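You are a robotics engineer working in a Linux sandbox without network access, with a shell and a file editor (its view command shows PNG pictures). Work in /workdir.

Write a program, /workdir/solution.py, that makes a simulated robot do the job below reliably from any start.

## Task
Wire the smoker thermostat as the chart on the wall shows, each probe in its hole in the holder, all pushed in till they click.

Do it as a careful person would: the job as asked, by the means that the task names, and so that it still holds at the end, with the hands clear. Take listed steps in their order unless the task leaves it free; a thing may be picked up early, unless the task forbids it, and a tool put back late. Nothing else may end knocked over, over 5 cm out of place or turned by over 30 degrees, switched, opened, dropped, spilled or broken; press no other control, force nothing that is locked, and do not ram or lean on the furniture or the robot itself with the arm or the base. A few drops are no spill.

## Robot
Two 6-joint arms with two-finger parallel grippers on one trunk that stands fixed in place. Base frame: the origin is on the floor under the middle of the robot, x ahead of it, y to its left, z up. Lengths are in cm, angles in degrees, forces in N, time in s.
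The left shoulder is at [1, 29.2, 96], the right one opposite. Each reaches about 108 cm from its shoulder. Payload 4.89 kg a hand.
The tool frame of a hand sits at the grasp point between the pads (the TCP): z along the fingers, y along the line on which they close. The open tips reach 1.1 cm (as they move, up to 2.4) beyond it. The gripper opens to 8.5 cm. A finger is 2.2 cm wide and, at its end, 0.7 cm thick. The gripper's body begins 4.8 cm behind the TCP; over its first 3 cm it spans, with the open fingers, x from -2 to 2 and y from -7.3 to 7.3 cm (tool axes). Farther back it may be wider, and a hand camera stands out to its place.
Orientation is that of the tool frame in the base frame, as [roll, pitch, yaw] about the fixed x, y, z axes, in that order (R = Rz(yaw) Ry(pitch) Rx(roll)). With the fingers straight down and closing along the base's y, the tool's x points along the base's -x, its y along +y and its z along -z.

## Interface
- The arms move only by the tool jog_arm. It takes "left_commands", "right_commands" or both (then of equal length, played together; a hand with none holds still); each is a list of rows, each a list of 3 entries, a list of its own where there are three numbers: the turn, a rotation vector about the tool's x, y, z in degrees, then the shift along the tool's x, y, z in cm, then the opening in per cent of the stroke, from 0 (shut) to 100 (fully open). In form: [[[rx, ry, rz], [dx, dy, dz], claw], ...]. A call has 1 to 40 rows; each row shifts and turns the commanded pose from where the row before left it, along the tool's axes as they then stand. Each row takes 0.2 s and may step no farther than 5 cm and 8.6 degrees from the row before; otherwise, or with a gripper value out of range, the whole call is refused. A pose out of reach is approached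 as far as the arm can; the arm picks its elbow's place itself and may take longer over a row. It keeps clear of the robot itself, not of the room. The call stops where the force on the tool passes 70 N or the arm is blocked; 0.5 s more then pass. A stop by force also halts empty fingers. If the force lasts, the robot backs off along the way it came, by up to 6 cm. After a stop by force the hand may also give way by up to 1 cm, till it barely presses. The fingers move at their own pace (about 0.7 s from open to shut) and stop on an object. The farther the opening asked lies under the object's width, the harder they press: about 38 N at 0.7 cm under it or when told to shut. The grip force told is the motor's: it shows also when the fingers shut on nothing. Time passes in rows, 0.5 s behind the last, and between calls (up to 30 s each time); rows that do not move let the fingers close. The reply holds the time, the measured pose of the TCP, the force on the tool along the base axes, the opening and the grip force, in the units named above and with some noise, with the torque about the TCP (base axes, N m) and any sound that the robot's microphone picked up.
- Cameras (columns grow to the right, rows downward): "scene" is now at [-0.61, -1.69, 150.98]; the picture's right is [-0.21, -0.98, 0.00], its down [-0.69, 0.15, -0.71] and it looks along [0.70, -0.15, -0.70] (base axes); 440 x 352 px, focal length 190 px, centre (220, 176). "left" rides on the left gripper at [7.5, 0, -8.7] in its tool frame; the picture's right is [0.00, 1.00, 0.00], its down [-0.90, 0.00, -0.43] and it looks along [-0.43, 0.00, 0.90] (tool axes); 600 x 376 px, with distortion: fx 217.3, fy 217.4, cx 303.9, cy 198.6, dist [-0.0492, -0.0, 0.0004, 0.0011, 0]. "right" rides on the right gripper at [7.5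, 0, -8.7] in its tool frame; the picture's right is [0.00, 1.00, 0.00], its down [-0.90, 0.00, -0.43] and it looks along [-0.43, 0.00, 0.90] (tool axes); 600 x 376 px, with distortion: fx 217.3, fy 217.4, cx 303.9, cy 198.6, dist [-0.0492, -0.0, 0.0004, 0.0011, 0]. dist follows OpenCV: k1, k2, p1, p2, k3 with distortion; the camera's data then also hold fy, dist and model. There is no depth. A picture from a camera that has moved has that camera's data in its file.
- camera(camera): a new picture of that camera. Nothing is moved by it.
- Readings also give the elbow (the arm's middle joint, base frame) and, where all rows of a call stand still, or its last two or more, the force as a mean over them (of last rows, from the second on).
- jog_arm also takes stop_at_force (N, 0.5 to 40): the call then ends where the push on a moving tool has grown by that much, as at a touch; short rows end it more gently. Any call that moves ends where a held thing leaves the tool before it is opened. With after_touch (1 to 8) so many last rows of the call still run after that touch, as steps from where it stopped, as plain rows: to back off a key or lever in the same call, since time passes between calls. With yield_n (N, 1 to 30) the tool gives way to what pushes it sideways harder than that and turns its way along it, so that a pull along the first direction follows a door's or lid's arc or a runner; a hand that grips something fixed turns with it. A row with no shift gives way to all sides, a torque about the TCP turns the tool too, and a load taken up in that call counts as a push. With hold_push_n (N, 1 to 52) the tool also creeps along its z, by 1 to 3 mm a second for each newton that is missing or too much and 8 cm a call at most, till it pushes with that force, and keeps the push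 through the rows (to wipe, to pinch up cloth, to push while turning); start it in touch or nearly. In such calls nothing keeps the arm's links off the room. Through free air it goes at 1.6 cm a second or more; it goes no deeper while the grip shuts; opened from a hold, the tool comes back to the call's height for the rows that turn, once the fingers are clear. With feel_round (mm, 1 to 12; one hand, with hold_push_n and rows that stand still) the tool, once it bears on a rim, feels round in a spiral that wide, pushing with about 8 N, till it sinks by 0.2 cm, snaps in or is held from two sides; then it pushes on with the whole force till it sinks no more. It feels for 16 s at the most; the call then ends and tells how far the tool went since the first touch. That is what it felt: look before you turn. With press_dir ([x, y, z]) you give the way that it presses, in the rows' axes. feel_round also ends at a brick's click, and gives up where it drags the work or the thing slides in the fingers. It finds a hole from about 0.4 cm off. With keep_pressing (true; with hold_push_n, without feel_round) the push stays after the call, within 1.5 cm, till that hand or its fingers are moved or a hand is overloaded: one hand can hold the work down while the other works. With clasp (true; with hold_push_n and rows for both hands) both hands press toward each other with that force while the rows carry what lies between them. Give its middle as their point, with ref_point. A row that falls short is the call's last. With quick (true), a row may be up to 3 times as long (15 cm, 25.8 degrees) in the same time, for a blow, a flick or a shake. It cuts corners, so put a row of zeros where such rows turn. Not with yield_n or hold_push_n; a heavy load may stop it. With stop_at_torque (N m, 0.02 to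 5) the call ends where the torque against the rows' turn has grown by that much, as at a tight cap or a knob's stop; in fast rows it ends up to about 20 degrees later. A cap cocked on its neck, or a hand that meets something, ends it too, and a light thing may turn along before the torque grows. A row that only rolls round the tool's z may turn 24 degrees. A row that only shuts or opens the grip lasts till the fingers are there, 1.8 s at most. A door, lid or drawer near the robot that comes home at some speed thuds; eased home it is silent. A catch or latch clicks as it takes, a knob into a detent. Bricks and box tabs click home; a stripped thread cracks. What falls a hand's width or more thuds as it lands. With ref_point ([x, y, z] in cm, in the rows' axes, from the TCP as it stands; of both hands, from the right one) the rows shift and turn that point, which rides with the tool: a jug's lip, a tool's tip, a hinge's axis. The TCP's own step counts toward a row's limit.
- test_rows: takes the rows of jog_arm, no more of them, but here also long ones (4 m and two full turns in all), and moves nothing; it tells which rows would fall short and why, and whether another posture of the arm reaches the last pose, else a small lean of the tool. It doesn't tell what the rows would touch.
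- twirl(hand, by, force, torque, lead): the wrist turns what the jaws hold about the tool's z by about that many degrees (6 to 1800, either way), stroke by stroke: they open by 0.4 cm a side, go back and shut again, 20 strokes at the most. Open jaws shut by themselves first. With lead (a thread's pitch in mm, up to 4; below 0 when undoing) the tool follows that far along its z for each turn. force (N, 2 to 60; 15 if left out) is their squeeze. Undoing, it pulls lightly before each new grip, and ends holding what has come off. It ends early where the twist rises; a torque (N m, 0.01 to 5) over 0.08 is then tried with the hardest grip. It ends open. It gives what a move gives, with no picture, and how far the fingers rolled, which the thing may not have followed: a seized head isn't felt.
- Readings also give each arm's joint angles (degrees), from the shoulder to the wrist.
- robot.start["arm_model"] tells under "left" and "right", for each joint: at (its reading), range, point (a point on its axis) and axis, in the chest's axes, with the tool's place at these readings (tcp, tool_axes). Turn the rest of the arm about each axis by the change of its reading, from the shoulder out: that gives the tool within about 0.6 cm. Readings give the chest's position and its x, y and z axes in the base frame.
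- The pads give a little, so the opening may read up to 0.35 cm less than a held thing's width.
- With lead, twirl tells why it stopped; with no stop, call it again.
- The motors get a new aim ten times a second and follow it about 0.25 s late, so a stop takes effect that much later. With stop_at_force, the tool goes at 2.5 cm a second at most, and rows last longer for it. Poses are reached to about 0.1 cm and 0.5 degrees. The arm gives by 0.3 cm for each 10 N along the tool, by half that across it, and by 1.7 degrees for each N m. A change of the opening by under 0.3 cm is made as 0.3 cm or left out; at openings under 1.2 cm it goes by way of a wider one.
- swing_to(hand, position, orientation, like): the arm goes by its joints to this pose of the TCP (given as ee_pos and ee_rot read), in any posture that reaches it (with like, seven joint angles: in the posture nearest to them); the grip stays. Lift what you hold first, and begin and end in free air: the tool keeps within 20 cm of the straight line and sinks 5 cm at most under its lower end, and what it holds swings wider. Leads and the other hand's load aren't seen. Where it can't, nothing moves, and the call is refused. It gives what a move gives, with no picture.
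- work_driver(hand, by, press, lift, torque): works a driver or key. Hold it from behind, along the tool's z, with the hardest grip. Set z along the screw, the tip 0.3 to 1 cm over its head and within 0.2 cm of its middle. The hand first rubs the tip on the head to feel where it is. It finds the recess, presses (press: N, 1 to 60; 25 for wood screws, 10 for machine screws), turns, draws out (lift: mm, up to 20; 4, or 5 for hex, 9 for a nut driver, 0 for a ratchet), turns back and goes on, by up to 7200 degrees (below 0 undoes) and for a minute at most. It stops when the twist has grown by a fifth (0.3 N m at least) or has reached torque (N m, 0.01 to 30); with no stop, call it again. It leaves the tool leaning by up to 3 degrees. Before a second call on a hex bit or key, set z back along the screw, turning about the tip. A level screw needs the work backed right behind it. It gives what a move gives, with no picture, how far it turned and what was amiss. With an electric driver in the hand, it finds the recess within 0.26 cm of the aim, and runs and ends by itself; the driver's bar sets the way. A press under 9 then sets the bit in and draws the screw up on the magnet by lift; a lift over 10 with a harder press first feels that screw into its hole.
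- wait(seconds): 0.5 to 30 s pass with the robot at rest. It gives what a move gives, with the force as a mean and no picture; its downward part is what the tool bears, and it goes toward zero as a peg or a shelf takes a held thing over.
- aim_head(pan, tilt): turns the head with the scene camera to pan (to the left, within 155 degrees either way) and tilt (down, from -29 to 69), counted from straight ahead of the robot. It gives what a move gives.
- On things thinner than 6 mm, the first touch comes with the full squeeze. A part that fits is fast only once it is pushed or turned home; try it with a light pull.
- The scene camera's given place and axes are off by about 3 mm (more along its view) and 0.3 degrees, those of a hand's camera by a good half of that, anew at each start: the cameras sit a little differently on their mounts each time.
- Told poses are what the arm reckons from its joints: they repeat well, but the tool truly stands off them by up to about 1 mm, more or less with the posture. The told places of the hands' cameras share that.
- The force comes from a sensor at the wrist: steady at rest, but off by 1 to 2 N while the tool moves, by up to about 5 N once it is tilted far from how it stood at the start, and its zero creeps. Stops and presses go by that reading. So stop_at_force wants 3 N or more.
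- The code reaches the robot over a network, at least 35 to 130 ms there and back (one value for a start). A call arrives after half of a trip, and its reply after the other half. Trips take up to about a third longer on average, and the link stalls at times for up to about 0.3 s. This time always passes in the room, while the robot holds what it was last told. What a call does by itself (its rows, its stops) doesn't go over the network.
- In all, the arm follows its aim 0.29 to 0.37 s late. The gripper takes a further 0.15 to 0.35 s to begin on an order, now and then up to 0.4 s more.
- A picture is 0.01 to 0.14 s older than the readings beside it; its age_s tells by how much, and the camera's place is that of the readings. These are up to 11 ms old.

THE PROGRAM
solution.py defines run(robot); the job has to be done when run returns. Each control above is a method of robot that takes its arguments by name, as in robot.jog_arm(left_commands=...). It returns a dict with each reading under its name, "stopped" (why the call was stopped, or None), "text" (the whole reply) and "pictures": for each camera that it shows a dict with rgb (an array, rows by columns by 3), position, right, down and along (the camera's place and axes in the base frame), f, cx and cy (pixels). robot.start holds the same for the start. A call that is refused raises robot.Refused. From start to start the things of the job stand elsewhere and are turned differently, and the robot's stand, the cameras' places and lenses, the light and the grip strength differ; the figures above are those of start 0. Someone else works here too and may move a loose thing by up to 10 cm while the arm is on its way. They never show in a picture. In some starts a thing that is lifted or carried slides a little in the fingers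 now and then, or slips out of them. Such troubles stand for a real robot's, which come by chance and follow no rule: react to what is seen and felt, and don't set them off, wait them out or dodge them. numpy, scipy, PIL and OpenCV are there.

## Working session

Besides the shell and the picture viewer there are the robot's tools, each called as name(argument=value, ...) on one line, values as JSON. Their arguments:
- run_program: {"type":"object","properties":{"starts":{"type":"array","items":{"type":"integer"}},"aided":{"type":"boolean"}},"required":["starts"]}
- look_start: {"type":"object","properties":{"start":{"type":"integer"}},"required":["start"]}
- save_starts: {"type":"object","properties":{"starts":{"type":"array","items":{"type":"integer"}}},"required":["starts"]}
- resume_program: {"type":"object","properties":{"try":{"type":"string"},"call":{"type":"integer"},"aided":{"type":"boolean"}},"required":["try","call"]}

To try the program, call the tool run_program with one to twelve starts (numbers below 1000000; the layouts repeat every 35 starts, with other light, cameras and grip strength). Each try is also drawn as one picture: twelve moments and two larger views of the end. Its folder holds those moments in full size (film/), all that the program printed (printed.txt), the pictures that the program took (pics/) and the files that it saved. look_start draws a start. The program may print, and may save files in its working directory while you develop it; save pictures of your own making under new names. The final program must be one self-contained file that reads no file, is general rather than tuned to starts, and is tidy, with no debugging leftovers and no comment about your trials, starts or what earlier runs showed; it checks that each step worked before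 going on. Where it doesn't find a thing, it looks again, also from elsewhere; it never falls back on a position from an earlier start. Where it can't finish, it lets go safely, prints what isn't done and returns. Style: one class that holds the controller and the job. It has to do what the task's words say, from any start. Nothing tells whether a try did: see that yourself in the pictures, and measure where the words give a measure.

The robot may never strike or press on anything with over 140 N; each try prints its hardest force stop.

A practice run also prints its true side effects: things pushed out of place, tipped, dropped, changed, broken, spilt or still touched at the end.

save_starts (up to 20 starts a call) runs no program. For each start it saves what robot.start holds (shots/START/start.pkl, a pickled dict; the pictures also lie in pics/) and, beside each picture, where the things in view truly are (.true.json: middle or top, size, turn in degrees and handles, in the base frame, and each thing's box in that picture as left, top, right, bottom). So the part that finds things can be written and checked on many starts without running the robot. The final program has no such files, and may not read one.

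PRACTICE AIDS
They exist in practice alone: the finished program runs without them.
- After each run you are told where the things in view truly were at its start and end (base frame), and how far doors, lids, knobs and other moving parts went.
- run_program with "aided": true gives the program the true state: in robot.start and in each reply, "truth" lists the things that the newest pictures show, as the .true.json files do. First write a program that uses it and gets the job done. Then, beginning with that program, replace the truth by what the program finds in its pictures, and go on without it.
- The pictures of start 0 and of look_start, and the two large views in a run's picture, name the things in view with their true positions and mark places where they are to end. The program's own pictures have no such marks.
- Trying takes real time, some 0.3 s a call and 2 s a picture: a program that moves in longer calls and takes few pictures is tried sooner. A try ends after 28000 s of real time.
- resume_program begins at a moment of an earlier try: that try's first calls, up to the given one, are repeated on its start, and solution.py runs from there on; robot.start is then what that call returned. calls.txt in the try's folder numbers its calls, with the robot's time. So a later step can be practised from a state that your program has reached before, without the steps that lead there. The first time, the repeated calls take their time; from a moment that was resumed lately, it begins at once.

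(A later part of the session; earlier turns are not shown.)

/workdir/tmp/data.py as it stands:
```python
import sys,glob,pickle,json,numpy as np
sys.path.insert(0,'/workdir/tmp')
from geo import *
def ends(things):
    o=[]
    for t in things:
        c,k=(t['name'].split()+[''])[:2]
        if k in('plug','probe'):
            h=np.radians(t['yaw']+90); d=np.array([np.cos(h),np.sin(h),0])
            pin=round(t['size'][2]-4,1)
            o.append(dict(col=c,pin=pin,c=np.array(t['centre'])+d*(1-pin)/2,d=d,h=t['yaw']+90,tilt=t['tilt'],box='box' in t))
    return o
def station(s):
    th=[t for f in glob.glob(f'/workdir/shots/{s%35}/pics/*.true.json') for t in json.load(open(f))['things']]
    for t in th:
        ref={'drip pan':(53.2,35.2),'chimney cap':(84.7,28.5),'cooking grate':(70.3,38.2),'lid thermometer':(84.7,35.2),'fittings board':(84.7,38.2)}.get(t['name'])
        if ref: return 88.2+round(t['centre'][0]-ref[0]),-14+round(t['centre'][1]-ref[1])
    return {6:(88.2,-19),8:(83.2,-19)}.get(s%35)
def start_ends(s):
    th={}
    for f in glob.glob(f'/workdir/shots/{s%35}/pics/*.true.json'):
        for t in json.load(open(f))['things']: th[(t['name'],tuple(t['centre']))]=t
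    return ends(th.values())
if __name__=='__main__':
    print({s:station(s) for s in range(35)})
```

```bash
cd /workdir; sed -n 330,640p main.py
```

```text
        view.clutter = np.max(list(view.paint.values()), axis=0)
        return view

    # ------------------------------------------------------------------ finding the sockets

    def find_battery(self, view):
        """The middle of the green battery's lower front edge, or None."""
        red, green, blue = np.moveaxis(view.log, -1, 0)
        mask = ((green - red > 0.03) & (green - blue > 0.2) & (green > 3.3)).astype(np.uint8)
        count, labels, stats, _ = cv2.connectedComponentsWithStats(cv2.morphologyEx(mask, cv2.MORPH_OPEN, np.ones((3, 3))))
        blobs = [labels == label for label in range(1, count) if stats[label, cv2.CC_STAT_AREA] > 150]
        for blob in sorted(blobs, key=lambda blob: -np.mean((green - red)[blob])):
            rays = self.rays(view, *np.nonzero(blob)[::-1])
            if rays[:, 2].max() > -0.1:
                continue
            foot, top = (view.eye + rays * (height - view.eye[2]) / rays[:, 2:] for height in (0.0, 8.5))
            front, back = np.percentile(foot[:, 0], 0.5), np.percentile(top[:, 0], 99.5)
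            right, left = np.percentile(foot[foot[:, 0] < front + 2, 1], [1, 99])
            if 6.5 < left - right < 10.5 and 7.5 < back - front < 12:
                return np.array([front, (left + right) / 2, 0.0])
        return None

    def find_holes(self, view):
        """Rays to the dark round spots on the device fronts."""
        scale = 20
        face = self.raster(0.0, np.arange(-30, 34, 1 / scale), self.SOCKET_HEIGHT + np.arange(-3.5, 3.5, 1 / scale))
        light = cv2.GaussianBlur(self.sample(view, view.log[..., 1], face), (0, 0), 0.1 * scale)
        turns = np.radians(np.arange(0, 360, 30))
        ring = [np.roll(light, np.round(0.7 * scale * np.array([np.cos(t), np.sin(t)])).astype(int), (0, 1)) for t in turns]
        spot = np.min(ring, axis=0) - light - (np.max(ring, axis=0) - np.min(ring, axis=0)) / 2
        clear = cv2.erode(self.visible(view, face).astype(np.uint8), np.ones((19, 19)), borderValue=0)
        holes = []
        for i, j in np.argwhere((spot == cv2.dilate(spot, np.ones((21, 21)))) & (spot > 0.08) & (clear > 0)):
            patch = np.s_[i - 9:i + 10, j - 9:j + 10]
            depth = light[patch].max() - light[patch]
            weight = np.maximum(depth - depth[9, 9] / 2, 0)
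            holes.append(np.tensordot(weight, face[patch]) / weight.sum() - view.eye)
        return np.reshape([hole / np.linalg.norm(hole) for hole in holes], (-1, 3))

    def socket_place(self, name):
        return np.array([0.0, self.SOCKETS[name][0], self.SOCKET_HEIGHT])

    def fit_sockets(self, views):
        """Shift and turn of the row of sockets that explain the holes in the views, or None."""
        sockets = np.array([self.socket_place(name) for name in self.SOCKETS])
        found = [(view.eye, ray) for view in views for ray in self.find_holes(view)]
        if len(found) < 6:
            return None
        eyes, rays = map(np.array, zip(*found))

        def misses(guess):
            turn = Rotation.from_euler("z", guess[3], degrees=True).as_matrix()
            along = rays @ turn
            start = (eyes - guess[:3]) @ turn
            gaps = (start - along * start[:, :1] / along[:, :1])[:, None, 1:] - sockets[:, 1:]
            return gaps[np.arange(len(gaps)), np.linalg.norm(gaps, axis=2).argmin(1)]

        guess = min(((x, y, 0, 0) for x, y in product(np.arange(-2.4, 2.5, 0.3), np.arange(-1.8, 1.9, 0.3))),
                    key=lambda guess: np.minimum(np.linalg.norm(misses(guess), axis=1), 0.7).sum())
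        guess = least_squares(lambda guess: misses(guess).ravel(), guess, loss="cauchy", f_scale=0.08).x
        matched = np.linalg.norm(misses(guess), axis=1) < 0.2
        return guess if matched.sum() >= 6 and abs(guess[2]) < 0.8 else None

    def socket_views(self, hand, back):
        self.set_opening(hand, self.STROKE)
        for y in (21.0, 6.0) if hand == "left" else (-2.0, -16.0):
            if self.travel(hand, np.array([-back, y, 10.5]), self.attitude(0, 28)):
                yield self.look(hand)

    def reframe(self, change):
        """Shift the bench frame by x and y and turn it by the last entry of the change."""
        self.origin = self.origin + self.axes @ [change[0], change[1], 0]
        self.axes = self.axes @ Rotation.from_euler("z", change[-1], degrees=True).as_matrix()
        self.aim = {hand: self.pose(hand) for hand in self.arms}

    def locate(self):
        """Set the bench frame: roughly by the green battery, then by the sockets themselves."""
        for x, y in ((58, 8), (54, 22), (54, -4), (45, 10)):
            self.travel("left", np.array([x, y, self.BENCH_HEIGHT + 27]) - self.origin, self.attitude(0, 25))
            battery = self.find_battery(self.look("left"))
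            if battery is None:
                continue
            self.reframe(battery - [0, self.SOCKETS["BATTERY"][0], 0])
            fit = self.fit_sockets(self.socket_views("left", 11.0))
            if fit is None:
                continue
            self.reframe(fit)
            # The other hand's camera errs in its own way, so the mean of the two is the better guess.
            fit = self.fit_sockets(self.socket_views("right", 9.0))
            if fit is not None:
                self.reframe(fit / 2)
            return
        raise RuntimeError("the sockets were not found")

    # ------------------------------------------------------------------ finding the ends of a lead

    def spot_ends(self, view, colour, centre, reach):
        """Rough places and headings of that colour's handles within reach of the centre."""
        scale = 6
        x = np.arange(max(centre[0] - reach - 4, -33), min(centre[0] + reach + 4, 21), 1 / scale)
        y = np.arange(max(centre[1] - reach - 4, -56), min(centre[1] + reach + 4, 46), 1 / scale)
        bench = self.raster(x, y, self.HANDLE_RADIUS)
        paint, dark = (self.sample(view, layer, bench) for layer in (view.paint[colour], view.dark))
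        dx, dy = np.mgrid[-4 * scale:4 * scale + 1, -4 * scale:4 * scale + 1] / scale
        scores = []
        for heading in range(0, 360, 10):
            cos, sin, _ = self.direction(heading)
            along, across = dx * cos + dy * sin, np.abs(dy * cos - dx * sin)

            def band(first, last, inner, outer):
                inside = (along > first) & (along < last) & (across >= inner) & (across < outer)
                return inside / inside.sum()

            body = (band(-1.4, 1.4, 0, 0.55) - 0.8 * band(-1.4, 1.4, 0.95, 1.4) - 0.25 * band(1.9, 3.0, 0, 0.5)
                    + 0.15 * band(-3.8, -2.7, 0, 0.25))
            boot = 0.3 * band(-2.4, -1.6, 0, 0.3) - 0.15 * band(1.6, 2.4, 0, 0.3)
            scores.append(cv2.filter2D(paint, -1, body) + cv2.filter2D(dark, -1, boot))
        best, headings = np.max(scores, axis=0), 10.0 * np.argmax(scores, axis=0)
        flat = bench.reshape(-1, 3)
        free = (self.distance(flat, self.DEVICES) > 0.3) & (np.linalg.norm(flat[:, :2] - centre[:2], axis=1) < reach)
        best *= (free & (flat[:, 0] > -29)).reshape(best.shape)
        peaks = np.argwhere((best == cv2.dilate(best, np.ones((13, 13)))) & (best > 0.45))
        return [SimpleNamespace(colour=colour, place=bench[i, j], heading=self.wrap(headings[i, j]), pitch=0.0)
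                for i, j in sorted(peaks, key=lambda peak: -best[tuple(peak)])[:4]]

    def cover(self, eye, rays, place, axis, blur):
        """How far the handle, the boot and the start of the cable each fill the pixels with these rays."""
        cos = rays @ axis
        sin = np.sqrt(np.maximum(1 - cos ** 2, 1e-4))
        across = np.abs(np.cross(rays, axis) @ (eye - place)) / sin
        along = ((eye - place) @ axis - cos * (rays @ (eye - place))) / sin

        def rod(first, last, radius):
            cap = np.abs(cos) * np.sqrt(np.maximum(radius ** 2 - across ** 2, 1e-3))
            past = np.abs(along - sin * (first + last) / 2) - sin * (last - first) / 2 - cap
            return (1 - np.tanh((across - radius) / blur)) * (1 - np.tanh(past / blur)) / 4

        rear = -self.HANDLE - self.BOOT
        handle, boot = rod(-self.HANDLE, self.HANDLE, self.HANDLE_RADIUS), rod(rear, -self.HANDLE, self.BOOT_RADIUS)
        cable = rod(rear - 0.8, rear, self.CABLE_RADIUS)
        if (eye - place) @ axis < -self.HANDLE:
            return handle * (1 - boot) * (1 - cable), boot * (1 - cable), cable
        return handle, boot * (1 - handle), cable * (1 - boot) * (1 - handle)

    def refine(self, end, views):
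        """Fit the end's outline to the views; with one view it is taken to lie flat."""
        patches = []
        for view in views:
            depth = np.linalg.norm(end.place - view.eye)
            (u, v), radius = self.project(view, end.place), int(4.0 * view.lens[0, 0] / depth)
            rows, columns = np.mgrid[-radius:radius + 1, -radius:radius + 1].reshape(2, -1) + [[int(v)], [int(u)]]
            rays = self.rays(view, columns, rows)
            wanted = np.sum(self.cover(view.eye, rays, end.place, self.direction(end.heading), 0.45), axis=0) > 0.03
            wanted &= view.bench[rows.clip(0, len(view.bench) - 1), columns.clip(0, len(view.bench.T) - 1)] > 0
            pixels = rows[wanted], columns[wanted]
            patches.append((view.eye, rays[wanted], view.paint[end.colour][pixels], view.dark[pixels],
                            1.2 * depth / view.lens[0, 0]))
        stiffness = 100.0 if len(views) == 1 else 0.5

        def misfit(guess):
            errors = [stiffness * np.array([4 * (guess[2] - self.HANDLE_RADIUS), guess[4] / 4])]
            for eye, rays, paint, dark, blur in patches:
                handle, boot, cable = self.cover(eye, rays, guess[:3], self.direction(*guess[3:]), blur)
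                if end.colour == "black":
                    errors.append(handle + boot + cable - paint)
                else:
                    errors += [handle + cable - paint, 0.5 * (boot - dark) * (1 - handle)]
            return np.concatenate(errors)

        fit = least_squares(misfit, [*end.place, end.heading, end.pitch], x_scale=[1, 1, 1, 20, 20], max_nfev=20).x
        match = 1.0
        for eye, rays, paint, _, blur in patches:
            handle, boot, cable = self.cover(eye, rays, fit[:3], self.direction(*fit[3:]), blur)
            inside, outside = handle > 0.7, handle + boot + cable < 0.05
            match = min(match, paint[inside].mean() - paint[outside].mean() if inside.sum() > 40 and outside.any() else 0.0)
        if len(views) == 1:
            fit[2], fit[4] = self.HANDLE_RADIUS, 0.0
        end = SimpleNamespace(colour=end.colour, place=fit[:3], heading=self.wrap(fit[3]), pitch=fit[4], match=match)
        end.long_pin = self.long_pin(views[-1], end)
        return end

    def long_pin(self, view, end):
        """How clearly a probe's thin grey rod stands out ahead of the handle."""
        along, across = np.linspace(3.2, 6.0, 12)[:, None, None], np.array([-0.6, 0.0, 0.6])[:, None]
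        best = 0.0
        for heading in end.heading + np.arange(-8, 9):
            points = end.place + along * self.direction(heading, end.pitch) + across * self.direction(heading + 90)
            right, middle, left = self.sample(view, view.grey, points).T
            best = max(best, np.percentile(middle - np.minimum(left, right), 30))
        return best

    def find_ends(self, views, colour, centre, reach):
        ends = []
        for end in self.spot_ends(views[-1], colour, centre, reach):
            end = self.refine(end, views)
            if end.match > 0.5 and all(np.linalg.norm(end.place - other.place) > 1.2 for other in ends):
                ends.append(end)
        return sorted(ends, key=lambda end: -end.match)

    def trace_cable(self, view, end):
        """Places and headings along the cable behind an end, a centimetre apart."""
        place = end.place - (self.HANDLE + self.BOOT) * self.direction(end.heading)
        heading, trace = end.heading, []
        bends = np.arange(-30, 31, 5)
        for count in range(14):
            place[2] = max(self.CABLE_RADIUS, self.HANDLE_RADIUS - 0.15 * (count + 1))
            ways = np.array([-self.direction(heading + bend) for bend in bends])
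            ahead = place + ways[:, None] * np.linspace(0.4, 1.6, 5)[:, None]
            fit = self.sample(view, view.paint[end.colour], ahead).mean(1)
            best = np.argmax(fit - np.abs(bends) / 300)
            if fit[best] < 0.15:
                break
            place, heading = place + ways[best], self.wrap(heading + bends[best])
            trace.append((place.copy(), heading))
        return trace

    def survey(self, hand, x, y):
        self.travel(hand, np.array([x, y, self.CRUISE]), self.attitude(0, 3))
        return self.classify(self.look(hand))

    def look_down(self, hand, place):
        """A picture from straight above a place, in which cables that hang show where they are."""
        eye = np.array([min(place[0], -5.0), place[1], self.CRUISE + 7])
        poses = [(eye - rotation @ self.CAMERA, rotation) for rotation in (self.attitude(turn, 5) for turn in (0, 90, -90))]
        costs = [self.arm_cost(hand, *pose) + 9 * (pose[0][0] > 0) for pose in poses]
        self.travel(hand, *poses[np.argmin(np.add(costs, [0, 1, 1]))])
        return self.look(hand)

    def nearer_hand(self, y):
        return "left" if y + self.origin[1] > -4 else "right"

    def search(self, colour, count):
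        """Look from one place after another till that many loose ends of the lead are in view."""
        middle = np.mean([self.SOCKETS[name][0] for name in self.CHART[colour]])
        best = None, []
        for x, y in ((-12, middle), (-3, middle - 14), (-17, middle + 13), (-17, middle - 8), (-3, middle + 20)):
            y = np.clip(y, -26, 34)
            view = self.survey(self.nearer_hand(y), x, y)
            ends = self.find_ends([view], colour, np.array([x, y]), 34)[:count]
            best = max(best, (view, ends), key=lambda found: len(found[1]))
            if len(ends) == count:
                break
        return best

    # ------------------------------------------------------------------ choosing a grip

    def share(self, view, layer, place, heading, along, across):
        """A picture layer's mean over a patch of bench that is given along and across a heading."""
        points = (np.array([place[0], place[1], 0.4]) + np.reshape(along, (-1, 1, 1)) * self.direction(heading)
                  + np.reshape(across, (-1, 1)) * self.direction(heading + 90))
        return np.mean(self.sample(view, layer, points))

    def grips(self, view, end):
        """Ways to take an end by its handle or cable, each with what speaks against it.

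        The fingers come down at entry, along the end's axis, and slide from there to their place:
        that sweeps aside a cable which crosses the handle.
        """
        handle = end.place - self.GRIP_BACK * self.direction(end.heading, end.pitch)
        holds = [(handle, end.heading, 0.0, skew, 0.0) for skew in (0, -15, 15, -40, 40)]
        holds += [(handle, end.heading, 0.0, 0, entry) for entry in (-2.5, -4.5, 3.0)]
        holds += [(place, heading, 3.5 + count, skew, 0.0) for skew in (0, -45, 45)
                  for count, (place, heading) in enumerate(self.trace_cable(view, end)) if count % 2]
        pad = np.linspace(-1.3, 1.3, 11)
        for (place, heading, behind, skew, entry), opening in product(holds, (2.2, 3.0, 4.2)):
            if not 2.2 + abs(skew) / 21 * (not behind) <= opening <= 3.0 + abs(skew) / 30:
                continue
            reach = self.CABLE_RADIUS if behind else self.HANDLE_RADIUS
            swept = np.linspace(min(reach + 0.35 + abs(skew) / 40, opening / 2), opening / 2 + 0.9, 6)
            landing, crowd = (self.share(view, view.clutter, place, heading + skew, pad + at, np.r_[-swept, swept])
                              for at in (entry, 0.0))
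            for flip, tilt in product((0, 180), (3.0,) if behind else (self.TILT, 0.0, 30.0)):
                rotation = self.attitude(heading + skew + flip, tilt)
                lowest = self.FINGER_REACH * rotation[2, 2] + 1.1 * rotation[2, 0]
                depth = max((place[2] + lowest - 0.06) / rotation[2, 2], 1.6)
                direct = not (end.pitch or behind or flip) and tilt == self.TILT and abs(skew) < 20
                detour = 0 if direct else 8 + 2 * bool(behind) + 0.15 * behind + flip / 180 + 2 * (tilt != self.TILT)
                yield SimpleNamespace(
                    end=end, place=place, behind=behind, flip=flip, tilt=tilt, opening=opening, direct=direct,
                    heading=self.wrap(heading + skew + flip), rotation=rotation, position=place - depth * rotation[:, 2],
                    entry=entry * self.direction(heading),
                    cost=detour + abs(skew) / 15 + abs(entry) / 4 + 0.5 * abs(opening - 3) + 20 * landing + 10 * crowd)

    def plan(self, view, choices, daring, hands):
        """The best grip for any of the (end, socket, cost) choices that an arm can carry out, or None."""
        options = []
        for end, socket, cost in choices:
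            for grip in self.grips(view, end):
                grip.socket = socket
                grip.cost += cost + daring * self.random.random()
                options.append(grip)
        at_socket = {(hand, socket): self.arm_cost(hand, *self.seat_pose(socket))
                     for hand, (_, socket, _) in product(hands, choices)}
        best = None
        for grip in sorted(options, key=lambda grip: grip.cost):
            if best and grip.cost >= best.cost:
                break
            path = [grip.position + grip.entry + [0, 0, height] for height in np.linspace(0, self.HOVER, 4)]
            room = min(self.hand_clearance(position, grip.rotation, grip.opening) for position in [grip.position, *path])
            if room < 0.3:
                continue
            for hand in hands:
                cost = grip.cost + max(0.0, 1.0 - room) + 0.7 * (hand != self.working)
                cost += max(self.arm_cost(hand, grip.position + [0, 0, height], grip.rotation) for height in (0, 13))
                direct = grip.direct and np.isfinite(at_socket[hand, grip.socket])
                cost += at_socket[hand, grip.socket] if direct else 8 * grip.direct
                if cost < (best.cost if best else np.inf):
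                    best = SimpleNamespace(**{**vars(grip), "hand": hand, "cost": cost, "direct": direct})
        return best

    def choices(self, ends, sockets):
```

```bash
cd /workdir; sed -n 640,1000p main.py; cat tmp/dev.py
```

```text
    def choices(self, ends, sockets):
        """Which end may go to which socket; long ways and crossing the lead's other end count against it."""
        pairs = product(ends, sockets)
        if len(sockets) == 2 and self.SOCKETS[sockets[1]][1] == self.PROBE:
            pairs = [(end, sockets[int(end.long_pin > self.PROBE_SIGN)]) for end in ends]
            if len(ends) == 2:
                pairs = zip(sorted(ends, key=lambda end: end.long_pin), sockets)
        for end, socket in pairs:
            y, goal = end.place[1], self.SOCKETS[socket][0]
            crossing = sum(abs(goal - other.place[1]) for other in ends if (y - other.place[1]) * (goal - other.place[1]) < 0)
            yield end, socket, abs(goal - y) / 10 + min(crossing, 8) / 3

    # ------------------------------------------------------------------ handling

    def holding(self, hand):
        return 1.2 < self.state[hand + "_opening"] < 1.55

    def approach(self, view, grip, daring):
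        """Choose the grip anew from straight above, then hover over it and check it; gives that grip or None."""
        hand, end, socket = grip.hand, grip.end, grip.socket
        above = self.classify(self.look_down(hand, end.place))
        ends = self.find_ends([above], end.colour, end.place, 3.0)
        if ends:
            view, end = above, ends[0]
        grip = self.plan(view, [(end, socket, 0.0)], daring, [hand])
        if grip is None:
            return None
        self.set_opening(hand, grip.opening)
        if not self.travel(hand, grip.position + [0, 0, self.HOVER], grip.rotation):
            return None
        close = self.classify(self.look(hand))
        if grip.behind:
            around = np.linspace(-0.5, 0.5, 5)
            return grip if self.share(close, close.paint[end.colour], grip.place, 0, around, around) > 0.1 else None
        ends = self.find_ends([close], end.colour, end.place, 4.0)
        if not ends:
            return None
        seen = ends[0]
        if np.linalg.norm(seen.place - end.place) < 0.9 and abs(self.wrap(seen.heading - end.heading)) < 12:
            change = (seen.place - end.place) / 2
            grip.place, grip.position = grip.place + change, grip.position + change
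        else:
            # The views disagree: the end is off the bench top, or it has moved.
            raised = self.refine(end, [view, close])
            if raised.match < 0.5 or raised.place[2] < 1.0:
                return None
            grip = self.plan(view, [(raised, socket, 0.0)], daring, [hand])
        if grip:
            ahead = np.arange(2.0, self.SOCKETS[socket][1] + 2.0, 0.2)
            grip.covered = any(self.share(view, view.paint[colour], end.place, end.heading, ahead, [-0.6, 0.6]) > 0.03
                               for colour, names in self.CHART.items() if self.seated & set(names))
        return grip

    def pick(self, grip):
        """Close the fingers on the planned place; tells whether they hold something of the lead."""
        hand, landing = grip.hand, grip.position + grip.entry
        self.set_opening(hand, grip.opening)
        if not self.move(hand, landing + [0, 0, self.HOVER - 1.5], grip.rotation, guard=self.TOUCH):
            return False
        self.move(hand, landing + [0, 0, 1.6], guard=self.TOUCH)
        if grip.entry.any():
            self.move(hand, landing + [0, 0, 0.2], guard=self.TOUCH, step=0.25)
            self.move(hand, grip.position + [0, 0, max(0.2, self.pose(hand)[0][2] - landing[2])], guard=self.TOUCH, step=0.4)
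        self.move(hand, grip.position, guard=self.TOUCH, step=0.25)
        if np.linalg.norm(self.pose(hand)[0] - grip.position) > 0.6:
            return False
        self.set_opening(hand, 0.0)
        width = self.state[hand + "_opening"]
        if not (0.1 < width < 0.8 if grip.behind else 0.5 < width < grip.opening - 0.3):
            self.set_opening(hand, grip.opening)
            return False
        # The pads centre the plug and line it up; the rest follows from where it lay.
        position, rotation = self.pose(hand)
        grip.held = (grip.place - position) @ rotation * [1, 0, 1]
        axis = self.direction(grip.heading) @ rotation
        grip.tilt = np.degrees(np.arctan2(axis[2], -axis[0]))
        grip.direct &= self.holding(hand)
        return True

    def carry(self, grip, place, heading, guard=None, step=3.0):
        """Bring the held point of the lead to a place, with the hand at that heading."""
        rotation = self.attitude(heading, grip.tilt)
        return self.move(grip.hand, place - rotation @ grip.held, rotation, guard or self.GUARD, step)

    def held_place(self, grip):
        position, rotation = self.pose(grip.hand)
        return position + rotation @ grip.held

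    def lift_clear(self, grip):
        """Leave by the way the fingers came, shed a cable from the pin, and draw back to where the end can turn."""
        hand, pin = grip.hand, self.SOCKETS[grip.socket][1]
        if grip.entry.any() and not self.shift(hand, grip.entry + [0, 0, 0.3], guard=self.GUARD):
            return False
        if not self.shift(hand, [0, 0, self.CARRY - self.held_place(grip)[2]], guard=self.GUARD):
            return False
        position, rotation = self.aim[hand]
        shed = position - (pin + 1.5) * self.direction(grip.heading + grip.flip)
        if grip.covered and self.hand_clearance(shed, rotation, 1.5) > 1 and not self.move(hand, shed, guard=self.GUARD):
            return False
        back = -(pin + 4.0) - self.held_place(grip)[0]
        return back > -0.5 or self.shift(hand, [back, 0, 0], guard=self.GUARD)

    def lower(self, grip, height):
        """Lower what is held till it is at that height or bears on something, and let it go."""
        hand = grip.hand
        drop = self.held_place(grip)[2] - height
        if drop < 2.5 or self.shift(hand, [0, 0, 1.5 - drop], guard=self.TOUCH):
            self.shift(hand, [0, 0, height - self.held_place(grip)[2]], guard=self.TOUCH, step=0.3)
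        self.set_opening(hand, 3.0)

    def drag_back(self, grip):
        """Pull the held cable away from the devices, so that its end trails and points at them."""
        if self.shift(grip.hand, [0, 0, 4.0], guard=self.GUARD):
            place = self.held_place(grip)
            goal = np.array([max(min(place[0] - 6, -11 - grip.behind), -25), np.clip(place[1], -32, 32), place[2]])
            self.carry(grip, goal, grip.heading)
        self.lower(grip, 0.5)

    def put_down(self, view, grip):
        """Lay the held end on a free patch of bench near its socket, pointing at the devices if it can."""
        hand, (y, pin) = grip.hand, self.SOCKETS[grip.socket]
        heading = np.copysign(max(100.0, abs(grip.heading)), grip.heading) if grip.flip else 0.0
        rotation = self.attitude(heading, grip.tilt)
        tether = [self.socket_place(name) for name in self.seated & set(self.CHART[grip.end.colour])]
        spots = []
        for dx, dy in product(np.arange(-21, -pin - 5, 2.0), np.arange(-30, 31, 1.5)):
            spot = np.array([dx, y + dy, self.HANDLE_RADIUS])
            if -34 < spot[1] < 33 and all(np.linalg.norm(spot - socket) < 25 for socket in tether):
                crowd = self.share(view, view.clutter, spot, heading + grip.flip, np.arange(-3, pin + 2, 0.3), np.arange(-3, 3, 0.3))
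                spots.append((60 * crowd + np.hypot(dx + pin + 9, dy) / 5 + self.random.random(), spot))
        for _, spot in sorted(spots, key=lambda spot: spot[0]):
            position = spot - rotation @ grip.held
            if self.hand_clearance(position, rotation, 3.0) > 1 and self.arm_cost(hand, position, rotation) < 3:
                if not (self.lift_clear(grip) and self.carry(grip, np.array([*spot[:2], self.CARRY]), heading)):
                    self.give_way(hand)
                break
        self.lower(grip, self.HANDLE_RADIUS + 0.05)

    def seat_pose(self, socket):
        """The hand's pose on the handle of a plug that is home."""
        rotation = self.attitude(0, self.TILT)
        return self.socket_place(socket) - [self.HANDLE + self.GRIP_BACK, 0, 0] - 2.1 * rotation[:, 2], rotation

    def insert(self, grip):
        """Carry the held end to its socket and push it home; tells whether it clicked."""
        hand, pin = grip.hand, self.SOCKETS[grip.socket][1]
        # Where the held point is when the pin's tip is at the socket's mouth.
        mouth = self.socket_place(grip.socket) + [-self.GRIP_BACK - self.HANDLE - pin, np.mean(self.socket_shift[hand]), 0]
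        arrived = self.lift_clear(grip) and self.carry(grip, np.array([mouth[0] - 2.3, mouth[1], self.CARRY]), 0)
        grip.heading, grip.entry, grip.covered = self.heading_of(self.aim[hand][1]), np.zeros(3), False
        front = 0.3 * pin - 0.7
        for y, z in self.SEARCH:
            line = mouth + [0, y, z]
            if not (arrived and self.holding(hand) and self.carry(grip, line - [0.8, 0, 0], 0)):
                return False
            self.sight(grip, y, z)
            self.clicked = False
            self.carry(grip, line + [min(pin, 1.5), 0, 0], 0, self.POKE, 0.15)
            depth = self.held_place(grip)[0] - mouth[0]
            if depth > front + 0.15:
                self.push_home(hand, mouth[0] + pin - self.held_place(grip)[0])
                if self.clicked:
                    self.socket_shift[hand].append(self.held_place(grip)[1] - self.SOCKETS[grip.socket][0])
                    return True
            front = max(depth, 0.8) if pin == self.PROBE else depth
            self.shift(hand, [mouth[0] - 0.8 - self.held_place(grip)[0], 0, 0], guard=self.PUSH)
        return False

    def sight(self, grip, y, z):
        pass

    def push_home(self, hand, way):
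        """Push the plug on by the way that is left and firmly against its seat, then ease off."""
        start = self.pose(hand)[0]
        if way > 2.0:
            self.shift(hand, [way - 1.4, 0, 0], guard=self.PUSH / 2, step=0.3)
        self.shift(hand, [start[0] + way + 1.2 - self.pose(hand)[0][0], 0, 0], guard=self.PUSH, step=0.15)
        push = -(np.array(self.state[hand + "_contact_force"]) @ self.axes)[0]
        if push > 6:
            self.shift(hand, [-0.03 * (push - 4), 0, 0])

    def press_again(self, socket):
        """Grip a plug that may have come loose and push it home; tells whether it was there."""
        position, rotation = self.seat_pose(socket)
        hand = min(self.arms, key=lambda hand: self.arm_cost(hand, position, rotation) + 0.7 * (hand != self.working))
        position[1] += np.mean(self.socket_shift[hand])
        self.set_opening(hand, 2.5)
        for out in np.arange(0.3, self.SOCKETS[socket][1], 1.8):
            self.travel(hand, position - [out, 0, 0] - 6 * rotation[:, 2], rotation)
            self.move(hand, position - [out, 0, 0], guard=self.TOUCH, step=0.4)
            self.set_opening(hand, 0.0)
            found = 1.2 < self.state[hand + "_opening"] < 2.2
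            if found:
                self.push_home(hand, out + 1.0)
            self.set_opening(hand, 2.5)
            if found:
                return True
        return False

    # ------------------------------------------------------------------ the job

    def wire(self, colour):
        """Put both ends of a lead into their sockets."""
        failures = 0
        while failures < 10:
            sockets = [name for name in self.CHART[colour] if name not in self.seated]
            if not sockets:
                return
            view, ends = self.search(colour, len(sockets))
            daring = 2.0 * max(0, failures - 1)
            grip = self.plan(view, list(self.choices(ends, sockets)), daring, list(self.arms))
            grip = grip and self.approach(view, grip, daring)
            if not (grip and self.pick(grip)):
                failures += 1 if ends else 4
            elif grip.direct and self.insert(grip):
                self.set_opening(grip.hand, 2.5)
                self.seated.add(grip.socket)
                print(f"{colour} lead: clicked into {grip.socket}")
            else:
                failures += 1
                if grip.behind:
                    self.drag_back(grip)
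                elif self.state[grip.hand + "_opening"] > 0.1:
                    self.put_down(view, grip)
                self.set_opening(grip.hand, 3.0)

    def inspect(self):
        """Look at the plugs from above, and doubt each one whose colour doesn't show at its socket."""
        handle = self.raster(np.linspace(-2.8, -1.6, 7), np.linspace(-0.35, 0.35, 5), 0.3)
        unseen = set(self.seated)
        for y in (-16.0, 0.0, 18.0):
            view = self.classify(self.look_down(self.nearer_hand(y), np.array([-5.0, y, 0.0])), with_seated=True)
            unseen -= {name for colour, names in self.CHART.items() for name in names
                       if self.sample(view, view.paint[colour], self.socket_place(name) + handle).mean() > 0.4}
        self.doubtful |= unseen

    def run(self):
        try:
            self.locate()
            for _ in range(3):
                for colour in self.CHART:
                    self.wire(colour)
                self.inspect()
                doubtful, self.doubtful = self.doubtful, set()
                self.seated -= {name for name in self.SOCKETS if name in doubtful and not self.press_again(name)}
                if len(self.seated) == len(self.SOCKETS) and not self.doubtful:
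                    break
        except (RuntimeError, self.robot.Refused) as trouble:
            print("stopped:", trouble)
        if self.working:
            self.park(self.working)
        missing = [f"{colour} lead in {name}" for colour, names in self.CHART.items() for name in names
                   if name not in self.seated]
        print("not done: " + ", ".join(missing) if missing else "all five leads are wired")


def run(robot):
    ThermostatWiring(robot).run()


# ---------------------------------------------------------------- dev layer (not part of the final program)
import pickle, traceback, time
np.set_printoptions(precision=2, suppress=True, linewidth=200)
LOG = open("log.txt", "w")
def log(*a):
    print(*a, file=LOG, flush=True)

class Spy:
    def __init__(s, robot):
        s.r = robot; s.start = robot.start; s.Refused = robot.Refused; s.n = 0; s.pic = -1; s.truth = None
    def __getattr__(s, name):
        f = getattr(s.r, name)
        def call(**k):
            r = f(**k); s.n += 1
            if name == "camera":
                s.pic += 1; s.last = r; s.truth = r.get("truth")
            return r
        return call

def true_ends(c):
    o = []
    T = c.robot.truth
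    if isinstance(T, dict): T = T.get("things", [])
    for t in T or []:
        col, k = (t["name"].split() + [""])[:2]
        if k in ("plug", "probe"):
            h = np.radians(t["yaw"] + 90); d = np.array([np.cos(h), np.sin(h), 0]); pin = round(t["size"][2] - 4, 1)
            for sg in (1, -1):
                o.append(dict(col=col, pin=pin, c=(np.array(t["centre"]) + sg * d * (1 - pin) / 2 - c.origin) @ c.axes, h=t["yaw"] + 90 * sg, tilt=t["tilt"]))
    return o

def show(x):
    if isinstance(x, SimpleNamespace) and hasattr(x, "rotation"):
        return (f"grip[{getattr(x,'hand','?')} {x.end.colour}->{getattr(x,'socket','?')} at {x.place} h{x.heading:.0f} skew{ThermostatWiring.wrap(x.heading-x.flip-x.end.heading):.0f} t{x.tilt:.0f} "
                f"en{np.linalg.norm(x.entry):.1f} cov{getattr(x,'covered','?')} flip{x.flip} behind{x.behind} op{x.opening} direct{int(x.direct)} cost{x.cost:.1f}]")
    if isinstance(x, SimpleNamespace) and hasattr(x, "match"):
        return f"end[{x.colour} {x.place} h{x.heading:.0f} p{x.pitch:.0f} m{x.match:.2f} pin{x.long_pin:.2f}]"
    if isinstance(x, SimpleNamespace): return "view"
    if isinstance(x, (list, tuple)): return "(" + ", ".join(map(show, x)) + ")"
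    return str(x)

class Dev(ThermostatWiring):
    def jog(s, hand, steps, **o):
        ok = super().jog(hand, steps, **o)
        p, R = s.pose(hand); st = s.state
        log(f"   . #{s.robot.n} t{st['clock']:.0f} {hand[0]} n{len(steps)} g{o.get('stop_at_force','-')} p{p} h{np.degrees(np.arctan2(-R[0,1],R[1,1])):.0f} F{np.round(st[hand+'_contact_force'],1)} op{st[hand+'_opening']:.2f}",
            ("STOP " + str(st["stopped"])[:60]) if st["stopped"] else "", st.get("heard") or "")
        return ok
    def look(s, hand):
        v = super().look(hand)
        v.id = s.robot.pic
        pickle.dump(dict(pic=s.robot.last["pictures"][hand], hand=hand, state={k: x for k, x in s.state.items() if k not in ("pictures",)},
                         origin=s.origin, axes=s.axes, seated=set(s.seated), truth=s.robot.truth), open(f"v{v.id:03d}.pkl", "wb"))
        log(f"  look v{v.id:03d} #{s.robot.n} {hand} {v.tool[0]}")
        return v
    def sight(s, grip, y, z):
        if y == 0 and z == 0:
            v = s.look(grip.hand); hp = s.held_place(grip)
            T = [t for t in true_ends(s) if t["col"] == grip.end.colour and abs(s.wrap(t["h"])) < 90]
            if T:
                t = min(T, key=lambda t: np.linalg.norm(t["c"] - hp))
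                log("  inhand", grip.socket, "off", t["c"] - hp - [s.GRIP_BACK, 0, 0], "h", s.wrap(t["h"]), "tilt", t["tilt"])
    def find_ends(s, views, colour, *a):
        E = super().find_ends(views, colour, *a)
        T = [t for t in true_ends(s) if t["col"] == colour]
        for e in E:
            x = ""
            if T:
                t = min(T, key=lambda t: np.linalg.norm(t["c"] - e.place) + abs(s.wrap(e.heading - t["h"])) / 200)
                x = f"true pin{t['pin']} err{e.place - t['c']} dh{s.wrap(e.heading - t['h']):.0f} tilt{t['tilt']}"
            log("  found", show(e), x)
        if not E: log("  found nothing", colour, [(t["c"], t["h"]) for t in T])
        return E

def traced(name):
    base = getattr(ThermostatWiring, name)
    def f(s, *a, **k):
        if name not in QUIET: log(f"> {name} #{s.robot.n}", *map(show, a))
        r = base(s, *a, **k)
        log(f"< {name} #{s.robot.n}", show(r))
        return r
    setattr(Dev, name, f)
QUIET = ("plan", "fit_sockets", "find_battery", "approach", "pick", "push_home")
for name in "wire search plan approach pick insert push_home put_down fit_sockets find_battery locate inspect press_again drag_back".split():
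    if hasattr(ThermostatWiring, name): traced(name)

def run(robot):
    c = Dev(Spy(robot))
    try:
        c.run()
    except Exception:
        traceback.print_exc(); log(traceback.format_exc())
    log("origin", c.origin, c.socket_shift)
    print("calls", c.robot.n, "pics", c.robot.pic + 1, "clock", c.state["clock"])
```

```bash
cd /workdir; ls runs | tr '\n' ' '; echo; grep -l feel_round runs/*/calls.txt | head; cat tmp/sum.py tmp/vm.py tmp/off.py; nproc; free -g | head -2
```

```text
002_start1 004_start3 005_start3 006_start3 007_start3 008_start0 008_start11 008_start17 008_start2 008_start23 008_start25 008_start28 008_start5 009_start11 010_start11 011_start11 012_start0 012_start11 012_start17 012_start2 012_start23 012_start5 
import sys,re,glob
for d in sorted(sum([glob.glob(f'/workdir/runs/{a}*') for a in sys.argv[1:]],[])):
    L=open(d+'/log.txt').read().split('\n'); out=[]; pokes=0
    for l in L:
        if l.startswith('> wire') : out.append('| '+l.split()[-1][:3])
        if l.startswith('< plan') and l.endswith('None'): out.append('noplan')
        if l.startswith('< approach') and l.endswith('None'): out.append('APP'+l.split()[2])
        if l.startswith('< pick') and l.endswith('False'): out.append('PICK'+l.split()[2])
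        if l.startswith('> put_down'): out.append('put'+l.split()[2])
        if l.startswith('> drag_back'): out.append('drag'+l.split()[2])
        if l.startswith('< search') and l.endswith('())'): out.append('NOTFOUND'+l.split()[2])
        if l.startswith('> insert'):
            pokes=0; m=re.search(r'->(\w+ ?[ABC]?) .*\] h(-?\d+) skew(-?\d+).* en([\d.]+) cov(\w+)',l); name=m[1].split()[-1][:3]+f'(h{m[2]}'+(f' s{m[3]}' if m[3] not in('0','-0') else '')+(f' e{m[4]}' if m[4]!='0.0' else '')+(' c' if m[5]=='True' else '')+')'
        if ' g9.0 ' in l: pokes+=1
        if l.startswith('< insert'): out.append(name+(f'x{pokes}' if pokes!=1 else '')+('' if l.endswith('True') else 'FAIL'+l.split()[2]))
        if 'STOP' in l and (' g6.0 ' in l or ' g- ' in l): out.append('snag'+l.split()[1])
        if l.endswith('pop'): out.append('POP'+l.split()[1])
        if l.startswith('< press_again'): out.append('P' if l.endswith('True') else 'Pgone')
        if l.startswith('> inspect'): out.append('| insp')
        if 'Traceback' in l: out.append('CRASH')
    s=' '.join(out); s=re.sub(r'(\| (blu|yel|red|whi|bla) )+(?=\| )','',s)
    print(d.split('/')[-1],s,'==',open(d+'/printed.txt').read().strip().split('\n')[-2:])
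import sys,pickle,cv2,numpy as np,glob
# usage: vm.py cols scale crop(0/1) run:id,id ...
cols=int(sys.argv[1]); sc=float(sys.argv[2]); crop=int(sys.argv[3]); ims=[]
for a in sys.argv[4:]:
  d,ids=a.split(':')
  for i in ids.split(','):
    v=pickle.load(open(f'/workdir/runs/{d}/v{int(i):03d}.pkl','rb')); im=np.ascontiguousarray(v['pic']['rgb'][::-1,::-1,::-1])
    if crop==1: im=im[70:230,235:360]
    if crop==2: im=im[100:376,130:470]
    im=np.clip(im*(150/np.percentile(im,90)),0,255).astype(np.uint8)
    im=cv2.resize(im,None,fx=sc,fy=sc,interpolation=cv2.INTER_CUBIC); cv2.putText(im,d[9:]+':'+i,(5,18),0,0.6,(0,255,255),1); ims.append(im)
while len(ims)%cols: ims.append(ims[0]*0)
cv2.imwrite('/workdir/tmp/a.png',np.vstack([np.hstack(ims[i:i+cols]) for i in range(0,len(ims),cols)]))
# offline helpers: build views from saved replies
import sys; sys.path[:0]=['/workdir','/workdir/tmp']
from data import *
import importlib, main
from main import ThermostatWiring as TW
from scipy.spatial.transform import Rotation
np.set_printoptions(precision=2,suppress=True,linewidth=200)
class Fake:
    Refused=ValueError
    def __init__(s): s.start=pickle.load(open('/workdir/shots/0/start.pkl','rb'))
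    def camera(s,camera): return {'pictures':{camera:s.pic}}
def ctl(X=0,Y=0):
    c=TW(Fake()); c.origin=np.array([X,Y,74.]); return c
def view(c,p,hand='left',opening=8.5):
    # tool pose from the camera pose
    Rc=np.array([p['right'],p['down'],p['along']]).T
    Rt=np.array([[0,1,0],[-0.9026,0,-0.4305],[-0.4305,0,0.9026]]).T
    R=Rc@Rt.T; P=p['position']-R@[7.47,0,-8.65]
    c.state=dict(c.state); c.state[hand+'_ee_pos']=P; c.state[hand+'_ee_rot']=Rotation.from_matrix(R).as_euler('xyz',degrees=True); c.state[hand+'_opening']=opening
    c.robot.pic=p; v=c.look(hand); v.rgb=p['rgb']; return v
def pk(f):
    r=pickle.load(open(f,'rb')); return list(r['pictures'].values())[0]
def loadv(d,i):
    r=pickle.load(open(f'/workdir/runs/{d}/v{i:03d}.pkl','rb')); c=ctl(); c.origin,c.axes,c.seated=r['origin'],r['axes'],r['seated']; c.state={**c.state,**r['state']}; c.robot.pic=r['pic']
    v=c.look(r['hand']); v.rgb=r['pic']['rgb']; v.truth=r['truth']; return c,v
2
               total        used        free      shared  buff/cache   available
Mem:               3           0           3           0           0           3
```

View /workdir/runs/012_start11/film.png

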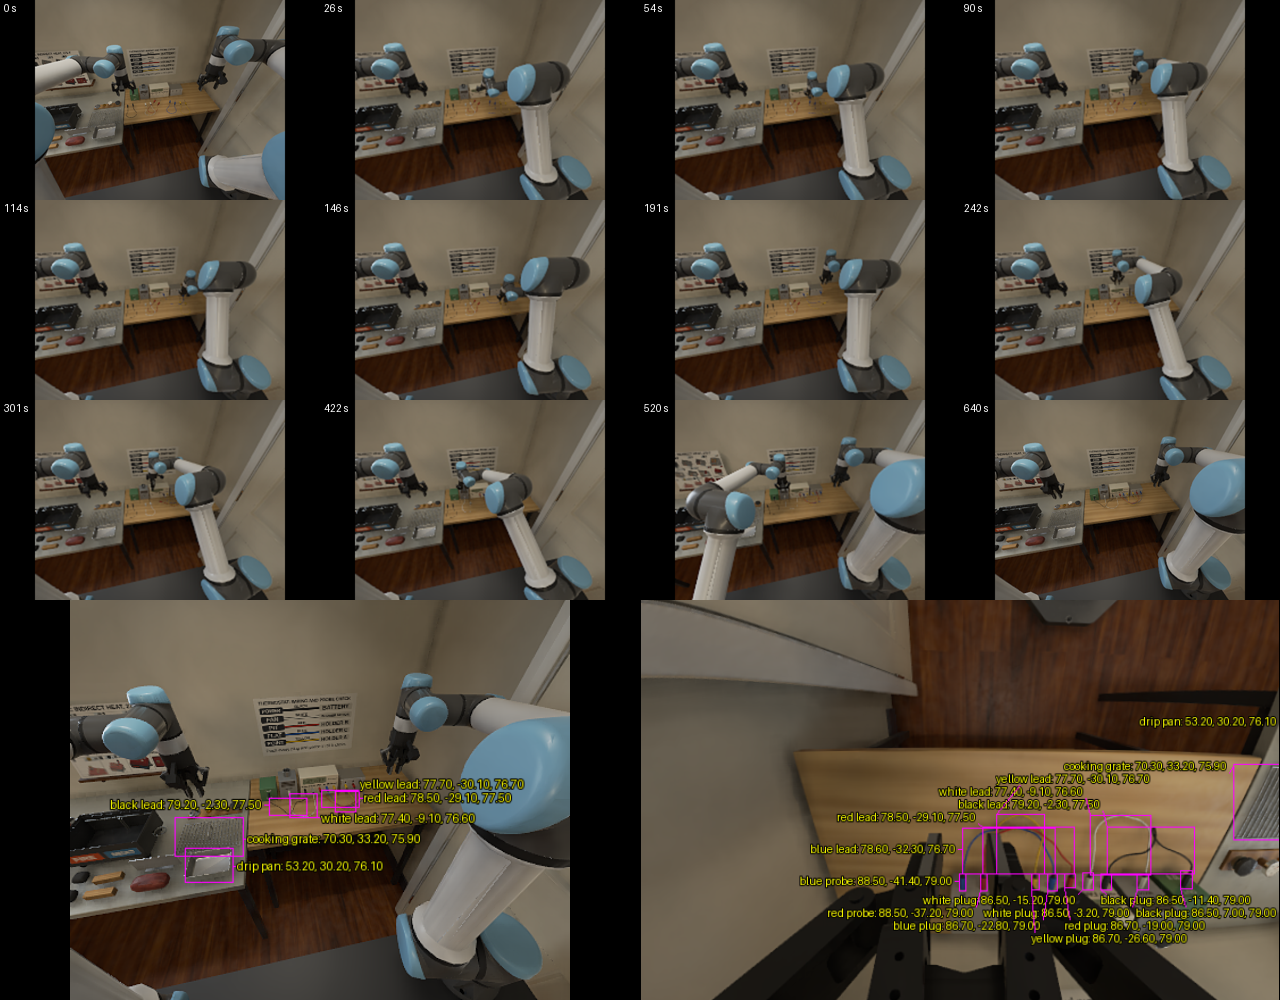

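```bash
cd /workdir; python3 tmp/sum.py 012; grep -n "look v" runs/012_start2/log.txt | head -30; python3 tmp/vm.py 2 1.1 0 012_start2:5 012_start5:5 012_start23:5 012_start0:5
```

```text
012_start0 | blu C(h-35) FLA(h12) | yel A(h-4 s-15) drag#96 snag#102 POI(h-22 s15)x10FAIL#151 put#151 snag#154 PICK#173 drag#185 snag#187 POI(h56 s15)x3 | red PIT(h94) B(h108 s15) | whi BLO(h27) FAN(h25) | bla BAT(h-12) POW(h-66) | insp P P P P == ['all five leads are wired', 'calls 380 pics 62 clock 832.2']
012_start11 | blu FLA(h-20) C(h-45) | yel POI(h-8 e2.5 c) A(h-67) | red B(h-35) put#142 PIT(h42) | whi BLO(h4) FAN(h-8) | bla BAT(h6) POW(h15) | insp P P == ['all five leads are wired', 'calls 276 pics 51 clock 640.3']
012_start17 | blu FLA(h-27) C(h-45)x4 | yel POI(h20) A(h-61) | red PIT(h47) B(h44 s-15 c)x10FAIL#179 put#179 B(h-1 c) | whi BLO(h-6) FAN(h-8) | bla BAT(h4)x10FAIL#300 put#300 BAT(h28)x10FAIL#357 put#357 BAT(h-7)x10FAIL#413 put#413 BAT(h-34)x10FAIL#470 put#470 BAT(h8)x10FAIL#525 put#525 BAT(h-15)x10FAIL#582 put#582 BAT(h-2 e2.5)x10FAIL#640 put#640 BAT(h-27 e4.5)x10FAIL#698 put#698 BAT(h-15 e2.5)x10FAIL#759 put#759 BAT(h-17 s-15)x10FAIL#814 put#814 | insp P | bla APP#845 APP#853 APP#861 APP#870 APP#879 APP#887 BAT(h-18 e2.5)x10FAIL#939 put#939 BAT(h-15)x10FAIL#994 put#994 BAT(h-0 e4.5)x10FAIL#1052 put#1052 APP#1067 | insp P | bla APP#1093 APP#1101 APP#1109 APP#1117 APP#1125 BAT(h-4 s15)x10FAIL#1174 put#1174 BAT(h1 e4.5)x10FAIL#1232 put#1232 BAT(h-10 e2.5)x10FAIL#1293 put#1293 BAT(h-14 e4.5)x10FAIL#1354 put#1354 put#1376 | insp P == ['not done: black lead in POWER, black lead in BATTERY', 'calls 1400 pics 157 clock 2875.3']
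012_start2 | blu FLA(h-16) snag#58 C(h-27 e2.5)x0FAIL#58 put#58 C(h-20) | yel POI(h-29) APP#119 APP#131 APP#143 APP#156 APP#168 APP#182 APP#195 APP#207 APP#222 APP#234 | red PIT(h59) B(h58 c)x10FAIL#302 put#302 B(h-1 e3.0) | whi BLO(h12) FAN(h-17) | bla BAT(h-7) POW(h-45) | insp P P P | yel snag#462 A(h-51 c)x0FAIL#462 put#462 snag#464 snag#482 A(h-51 c)x0FAIL#482 put#482 snag#484 APP#498 APP#508 APP#518 APP#528 APP#538 APP#549 APP#559 APP#570 | insp P P P P P P P P P | yel APP#654 APP#664 APP#675 APP#685 APP#696 APP#706 APP#716 APP#726 APP#736 APP#746 | insp == ['not done: yellow lead in HOLDER A', 'calls 756 pics 187 clock 1595.0']
012_start23 | blu FLA(h10) C(h-39) | yel A(h-21) drag#94 put#111 snag#112 PICK#131 POI(h-98 e3.0)x10FAIL#183 put#183 snag#206 POI(h58 e3.0 c)x0FAIL#206 put#206 snag#208 POI(h80 s15 c)x10FAIL#260 put#260 snag#261 APP#272 APP#280 APP#288 PICK#302 | red PIT(h-31) B(h-26) | whi BLO(h74) put#376 APP#389 APP#397 FAN(h30 e2.5)x10FAIL#447 put#447 FAN(h61) | bla BAT(h-27) POW(h-17) | insp P P P | yel APP#555 APP#565 APP#575 APP#585 APP#595 APP#605 APP#615 APP#625 APP#635 APP#645 | insp P | yel APP#672 APP#682 APP#692 APP#702 drag#717 snag#719 snag#723 APP#734 APP#745 drag#760 snag#784 POI(h21 e2.5)x0FAIL#784 put#784 POI(h81 e3.0) | insp snag#813 P P P P P P Pgone P P P == ['not done: yellow lead in POINT', 'calls 893 pics 176 clock 2009.3']
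012_start5 | blu FLA(h-0) C(h-52) | yel POI(h-16) A(h-75) | red PIT(h19) B(h20 c)x10FAIL#174 put#174 B(h-69 e4.5 c)x10FAIL#234 put#234 B(h-17 s-15 c) | whi BLO(h10) FAN(h-5) | bla BAT(h-14) POW(h-12) | insp P == ['all five leads are wired', 'calls 361 pics 56 clock 825.4']
3:  look v000 #2 left [58.01  7.99 26.98]
7:  look v001 #5 left [-10.99  20.93  10.48]
11:  look v002 #9 left [-10.98   5.99  10.56]
17:  look v003 #14 right [-8.95 -2.03 10.53]
21:  look v004 #18 right [ -9.   -15.98  10.55]
28:  look v005 #21 right [-12.03 -13.19  20.95]
34:  look v006 #23 right [-6.5  -4.65 19.98]
40:  look v007 #27 right [-15.5   -4.58   9.7 ]
52:  look v008 #35 right [-4.53 -3.84  7.04]
63:  look v009 #42 right [-11.98 -13.21  20.84]
68:  look v010 #44 right [-9.3  -9.27 19.96]
74:  look v011 #48 right [-18.24  -8.83   9.69]
101:  look v012 #67 right [-11.98 -13.13  21.  ]
106:  look v013 #69 right [ -5.16 -22.8   20.01]
111:  look v014 #72 right [-14.11 -22.46   9.66]
123:  look v015 #80 right [ -8.15 -22.53   7.04]
137:  look v016 #88 right [-11.97 -10.89  20.88]
143:  look v017 #90 right [-4.99 -6.78 19.97]
149:  look v018 #94 right [ -5.28 -14.7    9.72]
161:  look v019 #102 right [-4.52 -7.58  7.05]
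172:  look v020 #109 right [-11.96 -10.82  21.01]
175:  look v021 #111 right [ -2.9  -24.88  21.01]
178:  look v022 #113 right [-16.91   2.24  20.96]
183:  look v023 #115 right [ -0.61 -17.91  20.02]
189:  look v024 #119 right [ -9.57 -17.5    9.67]
195:  look v025 #122 right [-12.01 -10.83  20.92]
198:  look v026 #124 right [ -2.97 -24.8   21.03]
201:  look v027 #126 right [-16.91   2.22  20.95]
206:  look v028 #128 right [ -0.71 -17.95  20.09]
211:  look v029 #131 right [ -9.59 -17.54   9.71]
```

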